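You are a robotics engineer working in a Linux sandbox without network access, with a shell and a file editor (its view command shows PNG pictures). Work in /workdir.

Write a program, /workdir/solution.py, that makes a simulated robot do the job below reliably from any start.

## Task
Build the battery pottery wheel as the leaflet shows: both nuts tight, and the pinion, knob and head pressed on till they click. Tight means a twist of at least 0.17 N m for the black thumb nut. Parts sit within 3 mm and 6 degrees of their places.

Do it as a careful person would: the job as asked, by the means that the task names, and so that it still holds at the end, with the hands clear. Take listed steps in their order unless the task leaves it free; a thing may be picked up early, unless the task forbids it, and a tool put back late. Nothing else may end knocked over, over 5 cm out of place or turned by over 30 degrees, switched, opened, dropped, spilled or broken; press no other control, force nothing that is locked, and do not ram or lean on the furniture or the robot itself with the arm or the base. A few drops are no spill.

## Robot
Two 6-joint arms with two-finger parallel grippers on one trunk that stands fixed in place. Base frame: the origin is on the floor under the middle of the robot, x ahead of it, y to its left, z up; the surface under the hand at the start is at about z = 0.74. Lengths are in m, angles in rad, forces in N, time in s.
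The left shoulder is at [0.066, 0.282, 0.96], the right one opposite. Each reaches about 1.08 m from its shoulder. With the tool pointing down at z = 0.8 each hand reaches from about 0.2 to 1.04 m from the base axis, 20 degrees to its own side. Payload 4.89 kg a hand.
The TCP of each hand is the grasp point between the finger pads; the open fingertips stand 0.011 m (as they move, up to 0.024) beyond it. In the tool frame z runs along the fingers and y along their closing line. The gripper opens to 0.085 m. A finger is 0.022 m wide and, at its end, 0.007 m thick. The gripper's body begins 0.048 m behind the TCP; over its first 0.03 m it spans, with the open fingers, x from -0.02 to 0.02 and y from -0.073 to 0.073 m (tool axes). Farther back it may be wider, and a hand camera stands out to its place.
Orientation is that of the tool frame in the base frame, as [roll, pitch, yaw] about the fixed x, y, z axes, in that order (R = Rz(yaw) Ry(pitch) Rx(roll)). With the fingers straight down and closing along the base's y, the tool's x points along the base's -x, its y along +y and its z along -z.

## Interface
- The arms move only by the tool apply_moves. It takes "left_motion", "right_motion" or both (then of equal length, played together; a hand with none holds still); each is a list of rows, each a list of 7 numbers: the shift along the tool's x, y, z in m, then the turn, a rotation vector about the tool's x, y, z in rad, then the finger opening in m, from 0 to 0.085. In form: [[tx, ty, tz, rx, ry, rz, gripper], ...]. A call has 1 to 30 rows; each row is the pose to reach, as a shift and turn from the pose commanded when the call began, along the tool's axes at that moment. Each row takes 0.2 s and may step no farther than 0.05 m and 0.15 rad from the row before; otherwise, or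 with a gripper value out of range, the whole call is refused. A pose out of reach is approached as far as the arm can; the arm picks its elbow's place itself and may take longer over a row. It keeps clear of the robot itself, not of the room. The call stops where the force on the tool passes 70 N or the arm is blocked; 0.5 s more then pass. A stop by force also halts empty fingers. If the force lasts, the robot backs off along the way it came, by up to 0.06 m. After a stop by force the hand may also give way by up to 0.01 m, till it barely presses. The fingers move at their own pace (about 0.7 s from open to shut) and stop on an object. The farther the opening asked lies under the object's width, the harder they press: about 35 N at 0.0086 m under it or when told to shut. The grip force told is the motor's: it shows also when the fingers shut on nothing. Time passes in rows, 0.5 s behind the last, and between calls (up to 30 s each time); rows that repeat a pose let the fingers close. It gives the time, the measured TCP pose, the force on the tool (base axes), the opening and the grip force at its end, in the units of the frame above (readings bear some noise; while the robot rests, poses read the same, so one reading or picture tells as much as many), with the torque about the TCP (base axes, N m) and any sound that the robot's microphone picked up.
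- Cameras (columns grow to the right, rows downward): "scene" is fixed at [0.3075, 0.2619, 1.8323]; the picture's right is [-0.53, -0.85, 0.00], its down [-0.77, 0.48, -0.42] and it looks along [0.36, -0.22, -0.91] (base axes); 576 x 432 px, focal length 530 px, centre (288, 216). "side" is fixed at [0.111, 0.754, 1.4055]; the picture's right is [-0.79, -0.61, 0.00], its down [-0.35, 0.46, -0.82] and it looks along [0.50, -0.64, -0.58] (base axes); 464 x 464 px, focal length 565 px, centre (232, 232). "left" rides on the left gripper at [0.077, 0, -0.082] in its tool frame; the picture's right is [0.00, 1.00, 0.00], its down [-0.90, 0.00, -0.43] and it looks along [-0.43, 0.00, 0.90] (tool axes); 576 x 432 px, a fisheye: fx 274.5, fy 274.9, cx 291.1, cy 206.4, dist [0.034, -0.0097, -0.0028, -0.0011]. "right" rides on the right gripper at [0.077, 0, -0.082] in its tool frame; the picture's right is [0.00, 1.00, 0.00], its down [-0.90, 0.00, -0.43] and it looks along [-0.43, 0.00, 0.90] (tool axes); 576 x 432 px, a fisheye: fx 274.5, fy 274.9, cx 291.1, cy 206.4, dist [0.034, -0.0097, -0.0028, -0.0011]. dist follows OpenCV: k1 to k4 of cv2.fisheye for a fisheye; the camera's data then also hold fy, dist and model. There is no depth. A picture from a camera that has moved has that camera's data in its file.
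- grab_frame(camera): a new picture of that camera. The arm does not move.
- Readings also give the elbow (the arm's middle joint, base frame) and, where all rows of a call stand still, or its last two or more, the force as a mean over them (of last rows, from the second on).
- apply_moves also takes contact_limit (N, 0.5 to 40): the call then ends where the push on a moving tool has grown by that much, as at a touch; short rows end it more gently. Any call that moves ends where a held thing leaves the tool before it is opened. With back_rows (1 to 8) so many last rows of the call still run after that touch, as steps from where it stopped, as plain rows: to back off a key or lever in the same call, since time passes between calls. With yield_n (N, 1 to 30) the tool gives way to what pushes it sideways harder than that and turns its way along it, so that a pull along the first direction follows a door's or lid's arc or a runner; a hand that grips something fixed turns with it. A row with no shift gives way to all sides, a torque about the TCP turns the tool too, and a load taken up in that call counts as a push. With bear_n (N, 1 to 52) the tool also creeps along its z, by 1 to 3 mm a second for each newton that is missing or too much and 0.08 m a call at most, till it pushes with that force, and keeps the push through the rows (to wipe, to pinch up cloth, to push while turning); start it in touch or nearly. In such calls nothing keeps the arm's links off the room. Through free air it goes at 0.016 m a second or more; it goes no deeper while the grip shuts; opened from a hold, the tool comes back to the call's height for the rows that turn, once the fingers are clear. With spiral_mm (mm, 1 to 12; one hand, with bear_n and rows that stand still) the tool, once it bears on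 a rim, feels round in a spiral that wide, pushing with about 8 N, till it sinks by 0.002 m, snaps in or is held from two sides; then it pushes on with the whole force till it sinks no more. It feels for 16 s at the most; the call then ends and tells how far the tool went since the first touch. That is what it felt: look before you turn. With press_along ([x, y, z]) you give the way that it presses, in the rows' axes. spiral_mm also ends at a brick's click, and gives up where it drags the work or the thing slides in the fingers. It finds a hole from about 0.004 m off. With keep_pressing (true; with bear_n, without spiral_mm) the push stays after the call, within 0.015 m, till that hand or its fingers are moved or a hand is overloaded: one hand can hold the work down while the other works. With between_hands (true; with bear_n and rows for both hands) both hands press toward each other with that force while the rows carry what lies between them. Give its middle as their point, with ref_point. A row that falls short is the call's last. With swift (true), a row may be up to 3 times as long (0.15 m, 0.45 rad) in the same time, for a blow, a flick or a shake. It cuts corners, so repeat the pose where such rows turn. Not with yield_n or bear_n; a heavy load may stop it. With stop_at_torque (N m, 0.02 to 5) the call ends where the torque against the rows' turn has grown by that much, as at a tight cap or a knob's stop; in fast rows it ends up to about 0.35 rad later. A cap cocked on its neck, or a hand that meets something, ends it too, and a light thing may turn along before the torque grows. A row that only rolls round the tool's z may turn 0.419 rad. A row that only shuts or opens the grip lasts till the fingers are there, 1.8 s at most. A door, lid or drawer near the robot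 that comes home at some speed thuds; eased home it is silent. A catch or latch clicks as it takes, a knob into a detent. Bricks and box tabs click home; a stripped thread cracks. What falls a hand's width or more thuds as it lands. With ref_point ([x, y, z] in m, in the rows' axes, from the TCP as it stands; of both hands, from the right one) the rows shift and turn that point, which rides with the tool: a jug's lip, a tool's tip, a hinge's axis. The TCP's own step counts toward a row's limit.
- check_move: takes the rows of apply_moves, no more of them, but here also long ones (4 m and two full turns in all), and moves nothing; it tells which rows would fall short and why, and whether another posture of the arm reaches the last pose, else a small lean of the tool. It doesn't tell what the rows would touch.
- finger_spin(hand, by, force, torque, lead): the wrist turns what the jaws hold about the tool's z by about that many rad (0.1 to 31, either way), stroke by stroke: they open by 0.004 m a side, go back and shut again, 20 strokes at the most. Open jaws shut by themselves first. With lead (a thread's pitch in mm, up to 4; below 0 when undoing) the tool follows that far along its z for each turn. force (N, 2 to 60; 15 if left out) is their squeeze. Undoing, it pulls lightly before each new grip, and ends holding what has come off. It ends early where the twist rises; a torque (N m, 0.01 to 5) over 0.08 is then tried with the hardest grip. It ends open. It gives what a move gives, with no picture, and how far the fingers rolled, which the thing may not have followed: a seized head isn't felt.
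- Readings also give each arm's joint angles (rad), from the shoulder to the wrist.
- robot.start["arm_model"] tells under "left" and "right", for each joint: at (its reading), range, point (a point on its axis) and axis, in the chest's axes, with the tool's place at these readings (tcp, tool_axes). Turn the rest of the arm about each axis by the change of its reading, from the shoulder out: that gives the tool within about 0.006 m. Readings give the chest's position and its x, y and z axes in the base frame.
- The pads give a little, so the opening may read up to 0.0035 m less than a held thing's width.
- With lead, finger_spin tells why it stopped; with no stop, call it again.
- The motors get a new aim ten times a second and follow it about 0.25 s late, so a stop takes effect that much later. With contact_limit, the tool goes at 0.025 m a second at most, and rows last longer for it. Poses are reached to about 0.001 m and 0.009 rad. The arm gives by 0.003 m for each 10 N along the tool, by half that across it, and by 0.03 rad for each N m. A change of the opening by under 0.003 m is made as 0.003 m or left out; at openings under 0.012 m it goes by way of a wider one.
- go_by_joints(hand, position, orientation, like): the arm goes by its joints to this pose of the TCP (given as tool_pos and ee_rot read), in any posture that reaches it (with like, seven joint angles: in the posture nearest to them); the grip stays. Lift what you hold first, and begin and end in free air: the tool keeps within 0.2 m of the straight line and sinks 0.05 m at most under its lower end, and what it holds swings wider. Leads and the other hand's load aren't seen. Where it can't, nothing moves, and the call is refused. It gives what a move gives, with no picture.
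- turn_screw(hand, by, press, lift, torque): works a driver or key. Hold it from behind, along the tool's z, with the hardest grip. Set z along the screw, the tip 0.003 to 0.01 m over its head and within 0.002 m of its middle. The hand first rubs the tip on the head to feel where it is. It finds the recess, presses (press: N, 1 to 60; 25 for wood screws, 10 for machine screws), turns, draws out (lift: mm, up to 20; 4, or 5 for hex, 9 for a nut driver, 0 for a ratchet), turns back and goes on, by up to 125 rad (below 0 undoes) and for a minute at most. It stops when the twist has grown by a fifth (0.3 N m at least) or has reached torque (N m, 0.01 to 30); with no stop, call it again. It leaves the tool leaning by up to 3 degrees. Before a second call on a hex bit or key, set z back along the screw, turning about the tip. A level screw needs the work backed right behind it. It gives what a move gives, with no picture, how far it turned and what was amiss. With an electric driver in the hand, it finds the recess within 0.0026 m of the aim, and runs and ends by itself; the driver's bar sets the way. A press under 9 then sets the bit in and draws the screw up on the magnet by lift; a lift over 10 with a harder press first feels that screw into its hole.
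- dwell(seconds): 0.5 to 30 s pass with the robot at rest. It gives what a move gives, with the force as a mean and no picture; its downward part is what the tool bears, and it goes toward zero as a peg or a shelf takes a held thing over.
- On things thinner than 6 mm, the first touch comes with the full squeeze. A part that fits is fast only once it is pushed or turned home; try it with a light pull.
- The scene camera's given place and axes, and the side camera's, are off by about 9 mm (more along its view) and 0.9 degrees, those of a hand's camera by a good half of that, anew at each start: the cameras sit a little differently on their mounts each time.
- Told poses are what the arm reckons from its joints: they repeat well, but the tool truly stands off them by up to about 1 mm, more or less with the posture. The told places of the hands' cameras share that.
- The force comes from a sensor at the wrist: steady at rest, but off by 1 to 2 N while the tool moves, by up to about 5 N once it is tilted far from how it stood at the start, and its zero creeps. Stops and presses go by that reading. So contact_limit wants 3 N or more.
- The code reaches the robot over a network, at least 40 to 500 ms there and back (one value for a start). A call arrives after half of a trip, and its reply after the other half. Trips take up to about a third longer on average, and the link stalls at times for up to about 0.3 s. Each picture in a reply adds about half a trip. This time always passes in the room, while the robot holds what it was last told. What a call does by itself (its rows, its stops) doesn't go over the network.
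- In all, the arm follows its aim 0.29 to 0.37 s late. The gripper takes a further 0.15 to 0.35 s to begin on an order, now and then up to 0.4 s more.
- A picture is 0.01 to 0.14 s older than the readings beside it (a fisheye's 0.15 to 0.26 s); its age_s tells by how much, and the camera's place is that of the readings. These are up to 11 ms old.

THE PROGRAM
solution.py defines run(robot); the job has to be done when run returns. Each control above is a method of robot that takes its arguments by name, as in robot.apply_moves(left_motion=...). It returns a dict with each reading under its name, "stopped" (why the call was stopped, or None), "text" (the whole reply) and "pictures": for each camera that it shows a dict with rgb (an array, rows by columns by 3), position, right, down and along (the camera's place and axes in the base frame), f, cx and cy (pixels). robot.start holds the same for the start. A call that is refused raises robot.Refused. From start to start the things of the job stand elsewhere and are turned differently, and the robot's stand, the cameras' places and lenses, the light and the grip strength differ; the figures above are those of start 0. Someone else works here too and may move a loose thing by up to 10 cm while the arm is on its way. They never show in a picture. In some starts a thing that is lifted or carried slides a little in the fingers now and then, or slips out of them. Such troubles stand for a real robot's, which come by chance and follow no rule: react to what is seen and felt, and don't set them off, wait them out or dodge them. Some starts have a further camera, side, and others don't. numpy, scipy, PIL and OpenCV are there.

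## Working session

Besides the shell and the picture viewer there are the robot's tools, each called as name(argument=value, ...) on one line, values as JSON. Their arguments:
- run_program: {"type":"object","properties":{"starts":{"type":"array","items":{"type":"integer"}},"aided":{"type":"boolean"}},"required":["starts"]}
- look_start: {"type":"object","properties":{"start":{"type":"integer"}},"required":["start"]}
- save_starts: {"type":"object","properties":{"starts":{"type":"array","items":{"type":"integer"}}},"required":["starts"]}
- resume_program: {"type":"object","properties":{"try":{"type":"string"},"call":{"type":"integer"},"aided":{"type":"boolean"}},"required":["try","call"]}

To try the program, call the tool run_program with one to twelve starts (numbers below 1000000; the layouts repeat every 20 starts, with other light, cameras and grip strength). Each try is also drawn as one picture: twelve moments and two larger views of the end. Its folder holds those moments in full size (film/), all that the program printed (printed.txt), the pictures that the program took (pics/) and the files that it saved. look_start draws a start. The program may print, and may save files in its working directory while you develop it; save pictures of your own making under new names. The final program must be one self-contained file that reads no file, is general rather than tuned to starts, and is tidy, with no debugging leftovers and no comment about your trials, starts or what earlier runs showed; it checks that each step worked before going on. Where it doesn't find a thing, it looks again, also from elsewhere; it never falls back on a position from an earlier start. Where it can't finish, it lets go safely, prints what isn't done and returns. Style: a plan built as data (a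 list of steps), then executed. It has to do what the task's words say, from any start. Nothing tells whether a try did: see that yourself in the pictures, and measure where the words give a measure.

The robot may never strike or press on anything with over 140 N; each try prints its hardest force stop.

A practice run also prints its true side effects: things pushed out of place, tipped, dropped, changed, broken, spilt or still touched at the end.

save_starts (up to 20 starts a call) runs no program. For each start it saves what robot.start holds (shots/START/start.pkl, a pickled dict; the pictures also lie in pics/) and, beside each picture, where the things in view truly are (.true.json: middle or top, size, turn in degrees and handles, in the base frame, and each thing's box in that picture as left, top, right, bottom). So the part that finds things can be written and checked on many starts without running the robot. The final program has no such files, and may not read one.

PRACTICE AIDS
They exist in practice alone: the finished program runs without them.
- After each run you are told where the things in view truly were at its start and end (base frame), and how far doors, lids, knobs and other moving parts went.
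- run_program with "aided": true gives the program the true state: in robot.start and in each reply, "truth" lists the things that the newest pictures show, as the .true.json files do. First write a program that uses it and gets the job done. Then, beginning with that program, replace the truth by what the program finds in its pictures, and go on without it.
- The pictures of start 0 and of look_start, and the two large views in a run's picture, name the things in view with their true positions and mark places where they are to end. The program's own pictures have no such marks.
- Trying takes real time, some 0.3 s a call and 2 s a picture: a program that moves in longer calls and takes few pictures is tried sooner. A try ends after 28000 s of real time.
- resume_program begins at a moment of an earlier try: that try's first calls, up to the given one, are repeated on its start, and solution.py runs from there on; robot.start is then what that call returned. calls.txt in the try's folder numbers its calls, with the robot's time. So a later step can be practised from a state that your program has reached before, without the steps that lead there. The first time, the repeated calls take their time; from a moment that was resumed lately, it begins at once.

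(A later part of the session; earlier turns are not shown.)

View /workdir/runs/028_start63/pics/358_left.png

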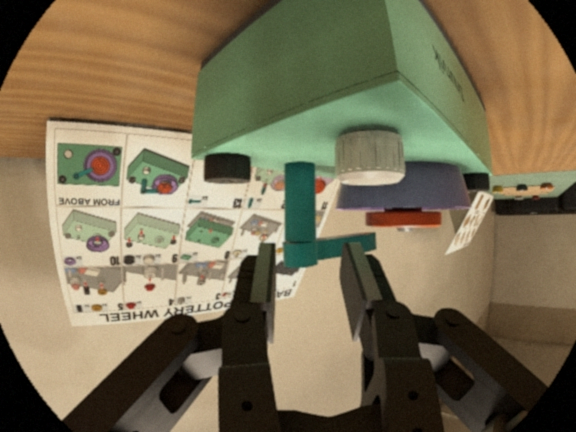

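```bash
cd /workdir; ls dev dev/src runs | head -120
```

```text
dev:
__pycache__
arm.py
ba.py
brief.sh
build.sh
cases.py
dims.py
exp.py
geo.py
harness.py
mont.py
off.py
src
tab.py
tidy.py
unused.py
vis.py
wheel.py
xlib.py

dev/src:
10_geometry.py
20_parts.py
30_vision.py
40_finding.py
50_hand.py
60_planning.py
65_bench.py
70_builder.py

runs:
002_start0
003_start12
004_start12
005_start12
006_start0
006_start1
006_start2
006_start3
006_start4
006_start5
007_start0
008_start1
008_start2
008_start4
008_start7
009_start10
009_start3
009_start4
009_start5
009_start6
009_start7
009_start8
009_start9
010_start9
011_start0
011_start2
011_start5
011_start9
012_start0
012_start13
012_start17
012_start3
013_start0
014_start21
014_start24
014_start26
014_start27
015_start21
015_start22
015_start23
015_start25
015_start28
015_start30
015_start31
015_start34
016_start23
018_start41
018_start43
018_start52
018_start55
019_start30
019_start41
020_start30
020_start41
021_start30
021_start41
022_start28
022_start41
023_start72
023_start73
023_start74
023_start75
023_start76
023_start77
023_start78
023_start79
024_start28
024_start30
024_start34
024_start41
025_start41
026_start41
027_start41
028_start60
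028_start61
028_start62
028_start63
028_start64
028_start65
028_start66
028_start67
028_start68
028_start69
028_start70
028_start71
```

```bash
cd /workdir; cat dev/src/50_hand*.py
```

```text
# ---------------------------------------------------------------- the hands

WIDE_OPEN = 0.085
LONGEST_SPAN = 0.812        # from the shoulder to the first wrist joint
WRIST_RANGE = 2.95
JOINT_RADIUS = 0.07
CAMERA_AND_WRIST = [box('black', 72, 0, 76, 70, -135, -70), box('black', 0, 0, 130, 130, -310, -160)]


class Trouble(Exception):
    """Something went wrong with a step, which can be tried again."""


class Lost(Trouble):
    """A thing is not where it was taken to be."""

    def __init__(self, part, pose):
        super().__init__(f'the {part.name} is not where it should be')
        self.part, self.pose = part, pose


class Hopeless(Exception):
    """The job cannot be finished."""


@dataclass
class Load:
    part: Part
    held: np.ndarray        # the part's pose in the tool frame
    width: float            # of the jaws on it
    place: np.ndarray       # a pose of the tool at which it can be put on the table
    skewed: bool = False


def tool_axes(heading, lean=0.0):
    """Fingers down, the camera looking toward `heading` and the fingertips leaning that way."""
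    return rot([0, 0, heading]) @ rot([0, -lean, 0]) @ np.diag([-1.0, 1.0, -1.0])


def plumb(tool):
    return frame(tool[:3, 3], tool_axes(np.arctan2(-tool[0, 1], tool[1, 1])))


def clearance(boxes, pose, points):
    """Least distance from the points to boxes that stand at a pose."""
    local = carry(inv(pose), points)
    local = local[(abs(local[:, :2]) < 0.2).all(1)]
    return min(solid.distance(local).min() for solid in boxes) if len(local) else 1


def over_table(boxes, pose):
    """Height of the boxes' lowest corner over the table."""
    return carry(pose, np.concatenate([rim for solid in boxes for rim in solid.rims]))[:, 2].min() - TABLE


class Hand:
    """One arm with its gripper and camera. `pose` is the commanded pose of the TCP."""

    def __init__(self, robot, name):
        self.robot, self.name = robot, name
        self.side = 1 if name == 'left' else -1
        self.shoulder = np.array([0.06, 0.42 * self.side, 0.96])
        self.rest = frame((0.38, 0.56 * self.side, 1.0), tool_axes(0))
        self.mount = np.eye(4)      # from the camera's told pose to its true one
        self.height_error = 0.0     # of the told poses, against the table
        self.gain = np.ones(3)      # of the camera, in its last picture
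        self.brackets = []          # the camera's told pose in the tool frame, from each picture
        self.heard = ''             # all sounds since this was last cleared
        self.load = None
        self.read(robot.start)
        self.pose = self.measured
        self.opening = min(self.width, WIDE_OPEN)

    def read(self, reply):
        self.reply = reply
        self.width, self.force = reply[f'{self.name}_gripper_width'], np.array(reply[f'{self.name}_force'])
        self.heard += str(reply.get('heard', ''))

    @property
    def measured(self):
        axes = Rotation.from_euler('xyz', self.reply[f'{self.name}_ee_rot']).as_matrix()
        return raised(frame(self.reply[f'{self.name}_tool_pos'], axes), -self.height_error)

    def look(self):
        picture = self.robot.grab_frame(camera=self.name)['pictures'][self.name]
        told = raised(told_pose(picture), -self.height_error)
        self.brackets.append(inv(self.measured) @ told)
        bracket = np.mean(self.brackets, axis=0)
        u, _, vt = np.linalg.svd(bracket[:3, :3])
        self.pose = told @ inv(frame(bracket[:3, 3], u @ vt))
        view = View(picture, told, self.mount, self.pose, min(self.width, WIDE_OPEN), self.gain)
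        self.gain = view.gain
        return view

    def outward(self, point):
        return np.arctan2(point[1] - self.shoulder[1], point[0] - self.shoulder[0])

    def posture(self, pose):
        """At a pose: the wrist's joints from the hand to the forearm, the arm's bearing and its last joint's turn."""
        last = backed(pose, 0.242)[:3, 3]
        bearing = self.outward(last) + self.side * np.arcsin(min(1, 0.134 / norm((last - self.shoulder)[:2])))
        across = np.array([-np.sin(bearing), np.cos(bearing), 0])
        link = unit(np.cross(pose[:3, 2], across))
        middle = last - 0.1 * link
        joints = np.array([last, middle, middle - across * ((last - self.shoulder) @ across)])
        return joints, bearing, np.arctan2(link @ pose[:3, 1], -link @ pose[:3, 0])

    def span(self, pose):
        return norm(self.posture(pose)[0][-1] - self.shoulder)

    def reaches(self, pose):
        spare_twist = WRIST_RANGE - abs(self.posture(pose)[2]) - 0.6 * (1 + pose[2, 2])     # leaning takes some
        return self.span(pose) < LONGEST_SPAN - 2 * MM and spare_twist > 0 and pose[1, 3] * self.side > -0.3

    def nearest_reached(self, pose):
        """The pose, drawn toward the shoulder as far as is needed to reach it."""
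        inward = frame((*unit(self.shoulder[:2] - pose[:2, 3]) * 3 * MM, 0))
        while self.span(pose) > LONGEST_SPAN:
            pose = inward @ pose
        return pose

    def room(self, pose, opening, points):
        """Least distance from the points to the hand at a pose, or from its wrist to the table."""
        joints = self.posture(pose)[0]
        nearest = min(norm(points[::3] - joint, axis=1).min(initial=joint[2] - TABLE) for joint in joints)
        return min(clearance(gripper(opening) + CAMERA_AND_WRIST, pose, points), nearest - JOINT_RADIUS)

    def free_room(self, pose, points):
        """The same for the hand as it is now, and for what it holds."""
        beside_load = clearance(self.load.part.bounds, pose @ self.load.held, points) if self.load else 1
        return min(self.room(pose, max(self.opening, self.width), points), beside_load)

    def between(self, start, end, step=0.047):
        """Poses in rows' distance along the straight way from one pose to another, within the wrist's range."""
        (_, bearing0, twist0), (_, bearing1, twist1) = self.posture(start), self.posture(end)
        shift, swing = end[:3, 3] - start[:3, 3], bearing1 - twist1 - bearing0 + twist0
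        swing += wrap(yaw_of(plumb(end)) - yaw_of(plumb(start)) - swing)
        rest = turn_of(inv(upright(0, 0, 0, swing) @ start) @ end)
        count = int(max(norm(shift) / step, (abs(swing) + norm(rest)) / 0.14)) + 1
        return [frame(start[:3, 3] + t * shift, rot([0, 0, t * swing]) @ start[:3, :3] @ rot(t * rest))
                for t in np.arange(1, count + 1) / count]

    def play(self, poses, **options):
        """Goes through the poses; returns why the motion was stopped, or None."""
        for first in range(0, len(poses), 22):
            start, batch = self.pose, poses[first:first + 22]
            rows = [[*map(float, (*step[:3, 3], *turn_of(step), self.opening))]
                    for step in inv(start) @ np.array(batch)]
            self.read(self.robot.apply_moves(**{f'{self.name}_motion': rows}, **options))
            error = inv(batch[-1]) @ self.measured
            short = norm(error[:3, 3]) > 6 * MM or norm(turn_of(error)) > 0.05
            self.pose = self.measured if short or self.reply['stopped'] or 'bear_n' in options else batch[-1]
            self.check_hold()
            if self.reply['stopped'] or short and 'bear_n' not in options:
                return self.reply['stopped'] or 'the arm fell short'
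        return None

    def move(self, *poses, step=0.047, **options):
        """Goes straight from pose to pose, with a halt at each corner."""
        rows, start = [], self.pose
        for pose in poses:
            rows += rows[-1:] + self.between(start, pose, step)
            start = pose
        return self.play(rows, **options)

    def go(self, *poses, **options):
        """Like move, through free air."""
        stopped = self.move(*poses, **options)
        if stopped:
            raise Trouble(f'the {self.name} hand did not get where it was sent: {stopped}')

    def bear(self, poses, force, **options):
        """Goes through the poses while it presses straight down."""
        return self.play(poses, bear_n=force, press_along=[*map(float, -self.pose[2, :3])], **options)

    def withdraw(self, pose):
        """Goes to a pose after pressing; the first move only takes the push off."""
        self.move(self.nearest_reached(pose))
        self.pose = self.measured
        self.go(self.nearest_reached(pose))

    def check_hold(self):
        if not self.load:
            return
        part, change = self.load.part, abs(self.width - self.load.width)
        if self.width < min(self.load.width - 3 * MM, 3 * MM):
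            pose, self.load = self.pose @ self.load.held, None
            raise Lost(part, pose)
        if change > 2.5 * MM:
            self.load.width, self.load.skewed = self.width, True
            raise Trouble(f'the {part.name} has turned in the fingers')

    def set_opening(self, opening):
        self.opening = float(np.clip(opening, 0, WIDE_OPEN))
        self.play([self.pose])

    def grip(self, width):
        """Shuts on a thing of this width and tells whether it is there. Wide jaws that miss it stop short."""
        self.set_opening(width - 9 * MM if width > 0.03 else 0)
        self.opening = 0
        return abs(self.width - width) < 3.5 * MM
```

```bash
cd /workdir; cat dev/src/60_planning.py
```

```text
# ---------------------------------------------------------------- choosing grips

FINGER_ROOM = 12 * MM       # by which the jaws stand wider than a part that they go round
HOVER = 20 * MM             # of the fingertips over a part that is looked at
STEEP = np.cos(63 * DEG)    # the tool never points less steeply down than this


@dataclass
class Way:
    """How a hand moves a part: the poses of the tool where it grips and where it lets go."""
    cost: float = np.inf
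    hand: Hand = None
    width: float = 0
    pick: np.ndarray = None
    place: np.ndarray = None
    play: float = FINGER_ROOM       # of the jaws round the part as it is picked


def cheapest(ways):
    return min(ways, key=lambda way: way.cost, default=Way())


def clear_of(part, pose, tool, width):
    """The tool drawn back from a grip until its fingertips are well over the part."""
    tips = backed(tool, -tip_reach(width))
    return backed(tool, (carry(pose, part.cloud)[:, 2].max() + HOVER - tips[2, 3]) / -tool[2, 2])


def grip_cost(hand, tool, width, rise, points, play=FINGER_ROOM):
    """How awkward a grip is; infinite where the hand would hit something or cannot rise from it.

    With the least play, fingers that might graze a neighbour are allowed, at a high cost.
    """
    if not (hand.reaches(tool) and hand.reaches(raised(tool, rise))):
        return np.inf
    room = hand.room(tool, width + play, points)
    if room < (play - 8 * MM) / 2.6 or over_table(gripper(width) + CAMERA_AND_WRIST, tool) < MM:
        return np.inf
    tight = 0.02 / min(room, 0.02) if room > MM else 60 - 40 * room / MM
    span, twist = hand.span(tool), abs(hand.posture(tool)[2])
    return tight + 0.25 * twist + 2 * (twist > 2.6) + span + 60 * max(0, span - 0.78)


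def grips(part, pose, lean):
    """The tool poses that hold an upright part by its first handle; the second half is the first turned round."""
    handle = part.handles[0]
    jaws = np.arange(0, 180, 15) if handle.jaws is None else np.array(handle.jaws)
    tips = carry(pose, np.array([handle.x, 0, part.tips + 11 * np.sin(lean)]) * MM)
    return [backed(frame(tips, tool_axes(yaw_of(pose) + turn * DEG, lean)), tip_reach(handle.width * MM))
            for turn in np.r_[jaws - 90, jaws + 90]]


def upright_way(hand, part, source, target, rise, lean, points):
    """The best way for a hand to move an upright part by its first handle and to rise again from the target."""
    width, picks, places = part.handles[0].width * MM, grips(part, source, lean), grips(part, target, lean)
    costs = np.add.outer([grip_cost(hand, pick, width, part.height - part.tips * MM + HOVER, points) for pick in picks],
                         [grip_cost(hand, place, width, rise, points) for place in places])
    if part.keyed:
        same = np.eye(len(picks), dtype=bool)
        costs[~(same | np.roll(same, len(picks) // 2, 0) & (part.period == 180))] = np.inf
    i, j = np.unravel_index(costs.argmin(), costs.shape)
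    return Way(costs[i, j] + 20 * lean, hand, width, picks[i], places[j])


def side_way(hands, part, pose, points):
    """The best grip on an upright part from the side, with the jaws closing about along the pose's x."""
    width, play, ways = part.handles[0].width * MM, 10 * MM, []
    for hand, turn, lean, height in product(hands, (70, -70), (55, 62), (24, 26)):
        middle = pose @ frame((0, 0, height * MM), tool_axes(turn * DEG, lean * DEG))
        pick = backed(middle, tip_reach(width) - 6 * MM)
        cramped = 8 * max(0, 0.58 - hand.span(pick))
        ways.append(Way(grip_cost(hand, pick, width, 0.04, points, play) + cramped, hand, width, pick, play=play))
    return cheapest(ways)


def approaches(part, up):
    """(rank, width, point, tool axes) in the part's frame: across each handle and, last, from end to end."""
    for rank, handle in enumerate(part.handles):
        turns = (np.arctan2(up[1], up[0]) / DEG + np.arange(0, 360, 15) if handle.jaws is None
                 else np.add.outer(handle.jaws, (-90, 90)).ravel())
        for turn, lean in product(turns, range(-180, 180, 10)):
            axes = tool_axes(turn * DEG, lean * DEG)
            along = axes[:, 1] if handle.jaws is None else np.array([1, 0, 0])
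            for x in {handle.x, -handle.x if handle.jaws is None else handle.x}:
                yield rank, handle.width * MM, (x * along + (0, 0, handle.height)) * MM, axes
    for turn, lean in product((0, np.pi), range(-180, 180, 15)):
        yield 3, part.height, part.middle, rot([np.pi / 2, 0, 0]) @ tool_axes(turn, lean * DEG)


def holds(part, pose):
    """(cost, width, tool pose in the part's frame) of the grips from above on a part that lies in any way."""
    up = pose[2, :3]
    for rank, width, point, axes in approaches(part, up):
        askew, steepness = abs(up @ axes[:, 1]), -up @ axes[:, 2]
        if askew > 0.6 or steepness < STEEP:
            continue
        for depth, offset in product((8, 4, 1), (0, 4, -4, 8, -8)):
            hold = backed(frame(point + axes @ (offset, 0, depth) * MM, axes), tip_reach(width))
            if (over_table(gripper(width) + CAMERA_AND_WRIST, pose @ hold) > MM
                    and clearance(gripper(width + 3 * MM), hold, part.cloud) > MM
                    and clearance(gripper(width + FINGER_ROOM), hold, part.cloud) > 1.5 * MM):
                yield 2 * rank + 6 / depth + abs(offset) / 4 + 8 * askew + 4 * (1 - steepness), width, hold


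def stance(part, hold, width, lying):
    """(cost, pose at the origin of the table) in which a held part is put down as nearly upright as the hold allows.

    What cannot be stood up in one go is laid down so that it stays; if need be, just as it is `lying`.
    """
    tilts = [(4 * tilt / part.rights, tilt) for tilt in np.linspace(0, part.rights, 5)]
    tilts += [(20 + rest / 6, rest) for rest in part.rests]
    options = [(cost, frame(axes=rot(hold[:3, 1] * sign * tilt * DEG)))
               for cost, tilt in tilts for sign in (1, -1) if abs(hold[2, 1]) < 0.5]
    options.append((55, frame(axes=lying[:3, :3])))
    for cost, pose in options:
        steepness = -pose[2, :3] @ hold[:3, 2]
        if steepness > STEEP:
            pose[2, 3] = TABLE - carry(pose, part.cloud)[:, 2].min()
            if over_table(gripper(width) + CAMERA_AND_WRIST, pose @ hold) > 1.5 * MM:
                return cost + 4 * (1 - steepness), pose
    return np.inf, None


@lru_cache(20)
def righting_holds(part, up):
    """Some (width, hold) by which a part that lies with this direction up can be brought nearer to upright."""
    pose = frame(axes=rot(unit(np.cross(up, (1e-9, 0, 1))) * np.arccos(up[2])))
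    pose[2, 3] = TABLE - carry(pose, part.cloud)[:, 2].min()
    found = {}
    for _, width, hold in holds(part, pose):
        stand = stance(part, hold, width, pose)[1]
        if stand is not None and lean_of(stand) < lean_of(pose) - 0.1:
            found.setdefault((width, *hold[:3, :3].round(2).ravel()), (width, hold))
    return list(found.values())


def way_to_table(hands, part, source, usable, spots, points, suits):
    """A way to put a part, by one of the usable holds, on the first spot that has room and where its pose `suits`."""
    near, lying = points[norm(points - source[:3, 3], axis=1) < 0.45], settled(part, source)
    choices, failed = [], set()
    for cost, width, hold in usable:
        extra, stand = stance(part, hold, width, lying)
        for hand in hands if stand is not None else ():
            for play in FINGER_ROOM / np.array([1, 2, 3]):
                awkward = grip_cost(hand, source @ hold, width, 0.04, near, play)
                if awkward < np.inf:
                    way = Way(0, hand, width, source @ hold, play=play)
                    choices.append((cost + extra + awkward + 0.06 / play, way, hold, stand))
                if awkward < 8:
                    break
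    for _, way, hold, stand in sorted(choices, key=lambda choice: choice[0]):
        kind = way.hand, *(stand @ hold)[2, :3].round(1)
        for x, y in spots if kind not in failed else ():
            targets = [upright(x, y, 0, yaw * DEG) @ stand for yaw in range(0, 360, 20)]
            places = [(grip_cost(way.hand, target @ hold, way.width, 0.04, points), target) for target in targets
                      if way.hand.reaches(target @ hold) and clearance(part.bounds, target, points) > 10 * MM]
            for way.cost, target in sorted(places, key=lambda place: place[0])[:3]:
                if way.cost < np.inf and suits(target):
                    way.place = target @ hold
                    return way
        failed.add(kind)
    return Way()
```

```bash
cd /workdir; cat dev/src/65_bench.py
```

```text
# ---------------------------------------------------------------- what stands where

SURE = 0.13                 # least rating at which a part counts as seen
LIKELY = 0.045              # the same for one that is known to have gone astray
PILE = 0.13                 # no fallen part lies higher than this over the table


class Bench:
    """The table and the poses of all things whose place is known."""

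    def __init__(self):
        self.table = None       # its outline
        self.loose = {}         # in the base frame; the chassis and the leaflet are among them
        self.mounted = {}       # in the frame of the chassis
        self.last_seen = {}     # of the things that went astray

    def pose_of(self, part):
        return self.loose[CHASSIS] @ self.mounted[part] if part in self.mounted else self.loose[part]

    def things(self, without=()):
        parts = [*self.loose, *(self.mounted if CHASSIS in self.loose else ())]
        return [(part, self.pose_of(part)) for part in parts if part not in without]

    def missing(self):
        return [part for part in (CHASSIS, *STEP_OF) if part not in self.loose and part not in self.mounted]

    def points(self, without=()):
        """Points on everything that a hand could run into."""
        return cloud_of(self.things(without))

    def around(self, part, pose):
        return neighbours(self.things(), part, pose)

    def backdrops(self, views):
        return [Backdrop(view, self.things(), self.table) for view in views]

    def grid(self, low, high, step, headway=0.0):
        """A lattice that fills a box, and which of its points are over the table and over what stands on it."""
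        points = lattice(low, high, step)
        lowest = points[:, :, :1]
        heights = headroom(lowest.reshape(-1, 3), self.things()).reshape(lowest.shape[:3]) + points[..., 2] - low[2]
        return points, (inland(self.table, lowest) > 0) & (heights > headway)

    def spots(self, part, source):
        """Places on the table that have room for a part, the handiest first."""
        grid = lattice(self.table.min(0), self.table.max(0), 0.025).reshape(-1, 2)
        grid = grid[inland(self.table, grid) > part.radius + 0.04]
        room = cKDTree(self.points([part])[:, :2]).query(grid)[0] - part.high[1]
        costs = norm(grid - source[:2, 3], axis=1) + 1.5 * norm(grid - (0.6, 0), axis=1) - 6 * np.minimum(room, 0.05)
        return grid[[i for i in np.argsort(costs) if room[i] > 15 * MM][:80]]

    def seat(self, step, present=None):
        """Where a step's part has to go, turned as little as may be from its present pose."""
        part, seat = step.part, self.loose[CHASSIS] @ step.seat
        if step.onto in self.mounted:
            seat[:2, 3] = (self.pose_of(step.onto) @ inv(STEP_OF[step.onto].seat) @ step.seat)[:2, 3]
        wanted, yaw = yaw_of(seat), yaw_of(seat if present is None else present)
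        if step.meshes:
            other = self.pose_of(step.meshes)
            toward = np.arctan2(*(other - seat)[1::-1, 3])
            wanted = toward + part.period * (DEG / 2 - (yaw_of(other) - toward - np.pi) / step.meshes.period)
        if part.keyed or step.meshes:
            yaw += wrap(wanted - yaw, part.period * DEG)
        return upright(*seat[:3, 3], yaw)

    def lined_up(self, step, pose, distance, lean):
        """Whether a step's part is in its seat or straight over it, within a distance and a lean."""
        seat = self.seat(step, pose)
        turned = step.part.keyed and abs(wrap(yaw_of(pose) - yaw_of(seat))) > 4 * DEG
        return apart(pose, seat) < distance and lean_of(pose) < lean and not turned

    def sight(self, views, part, distance, **options):
        """(rating, pose) of a part within about a distance of its known pose."""
        pose = self.pose_of(part)
        return rate(views, part, pose, freedom(part, pose, distance), self.around(part, pose), **options)

    def sight_wheel(self, views):
        """Measures where the chassis with all its parts stands; tells whether it is about where it was."""
        model = [(part.solids, self.pose_of(part)) for part in (CHASSIS, *self.mounted)]
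        others = neighbours(self.loose.items(), CHASSIS, self.loose[CHASSIS])
        pose, support = fit(views, model, [0.004, 0.004, 0, 0, 0, 0.05], others, reaches=WIDE_REACHES)
        note('chassis', support, inv(self.loose[CHASSIS]) @ pose)
        if support > 0.2:
            self.loose[CHASSIS] = pose
        return support > 0.2

    def check_wheel(self, views):
        if not self.sight_wheel(views):
            raise Lost(CHASSIS, self.loose.pop(CHASSIS))

    def forget_gone(self, views):
        """Strikes out the loose things whose places these views show to be empty; tells whether there were any."""
        gone = []
        for part, pose in self.loose.items():
            others = neighbours(self.loose.items(), part, pose) if part is CHASSIS else self.around(part, pose)
            good = [view for view in views if view.shows(carry(pose, part.cloud[::5]), others).mean() > 0.85
                    and unit(view.eye - pose[:3, 3])[2] > 0.7]
            if not good or part is LEAFLET or part is CHASSIS and COVER in self.missing():
                continue
            least = SURE / 2 if standing(pose) else LIKELY / 4
            if not (self.sight_wheel(good) if part is CHASSIS else self.sight(good, part, 0.003)[0] > least):
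                note('gone', part.name)
                gone.append(part)
        for part in gone:
            del self.loose[part]
        return bool(gone)

    def enter(self, matches, least):
        """Enters the good ones among (rating, pose, part), each part and each place once."""
        for rating, pose, part in sorted(matches, key=lambda match: -match[0]):
            taken = any(norm(carry(at, thing.middle) - carry(pose, part.middle)) < 9 * MM
                        for thing, at in self.loose.items() if thing.colour == part.colour)
            if rating > least and part not in self.loose and not taken:
                reversed_ = part.reversible and pose[:3, 2] @ self.last_seen.get(part, pose)[:3, 2] < -0.5
                self.loose[part] = part.overturned(pose) if reversed_ else pose
                note('found', part.name, rating, self.loose[part])

    def find_standing(self, views, parts):
        """Looks in the views for parts that stand upright on the table."""
        known, backdrops, matches = self.things(), self.backdrops(views), []
        for part in parts:
            shown = COVER if part is CHASSIS and COVER in self.mounted else part
            within = np.eye(4) if shown is part else self.mounted[shown]
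            level = TABLE + within[2, 3] + shown.core[2]
            if part is LEAFLET:
                points, yaws = lattice((0.95, -0.2, level), (1.1, 0.2, level), 0.15).reshape(-1, 3), [0]
            else:
                step = max(3 * MM, part.radius / 12)
                grid = self.grid((*self.table.min(0), level), (*self.table.max(0), level), step)
                points = candidates(backdrops, shown, *grid, 3 if part.radius > 0.04 else 6)
                yaws = np.arange(0, part.period, 20) * DEG if part.keyed else [0]
            for point in points:
                rating, pose = match_standing(backdrops, shown, point, yaws, known)
                matches.append((rating, pose @ inv(within), part))
        self.enter(matches, SURE)

    def traces(self, views, part, count, near=None, reach=0.0):
        """(rating, pose) of a part in any pose at the likeliest points round a place or anywhere on the table."""
        known, backdrops = self.things(), self.backdrops(views)
        low, high = (self.table.min(0), self.table.max(0)) if near is None else (near - reach, near + reach)
        step, size = max(3 * MM, part.radius / 10, (high - low).max() / 180), norm(part.high - part.middle)
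        points, allowed = self.grid((*low, TABLE + 4 * MM), (*high, TABLE + PILE), step, 3 * MM)
        distance = cKDTree(self.points([LEAFLET])).query(points, distance_upper_bound=size)[0]
        allowed &= (distance > 3 * MM) & (np.minimum(distance, points[..., 2] - TABLE) < size)
        on_wheel = (abs(carry(inv(self.loose[CHASSIS]), points)) < CHASSIS.high + (0, 0, 1)).all(-1)
        points = [point for region in (on_wheel, ~on_wheel)
                  for point in candidates(backdrops, part, points, allowed & region, count)]
        matches = [match_fallen(backdrops, part, point, known) for point in points]
        note('traces', part.name, *[x for point, match in zip(points, matches) for x in (point * 1000, match[0])])
        return sorted(matches, key=lambda match: -match[0])

    def identify(self, views, part, near):
        """Looks in close views of a place for a part, or another missing one of its colour."""
        alike = {other.name: other for other in [*self.missing(), part] if other.colour == part.colour}
        self.enter([(*match, other) for other in alike.values()
                    for match in self.traces(views, other, 2, near, 0.02 + part.radius)[:1]], LIKELY)
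```

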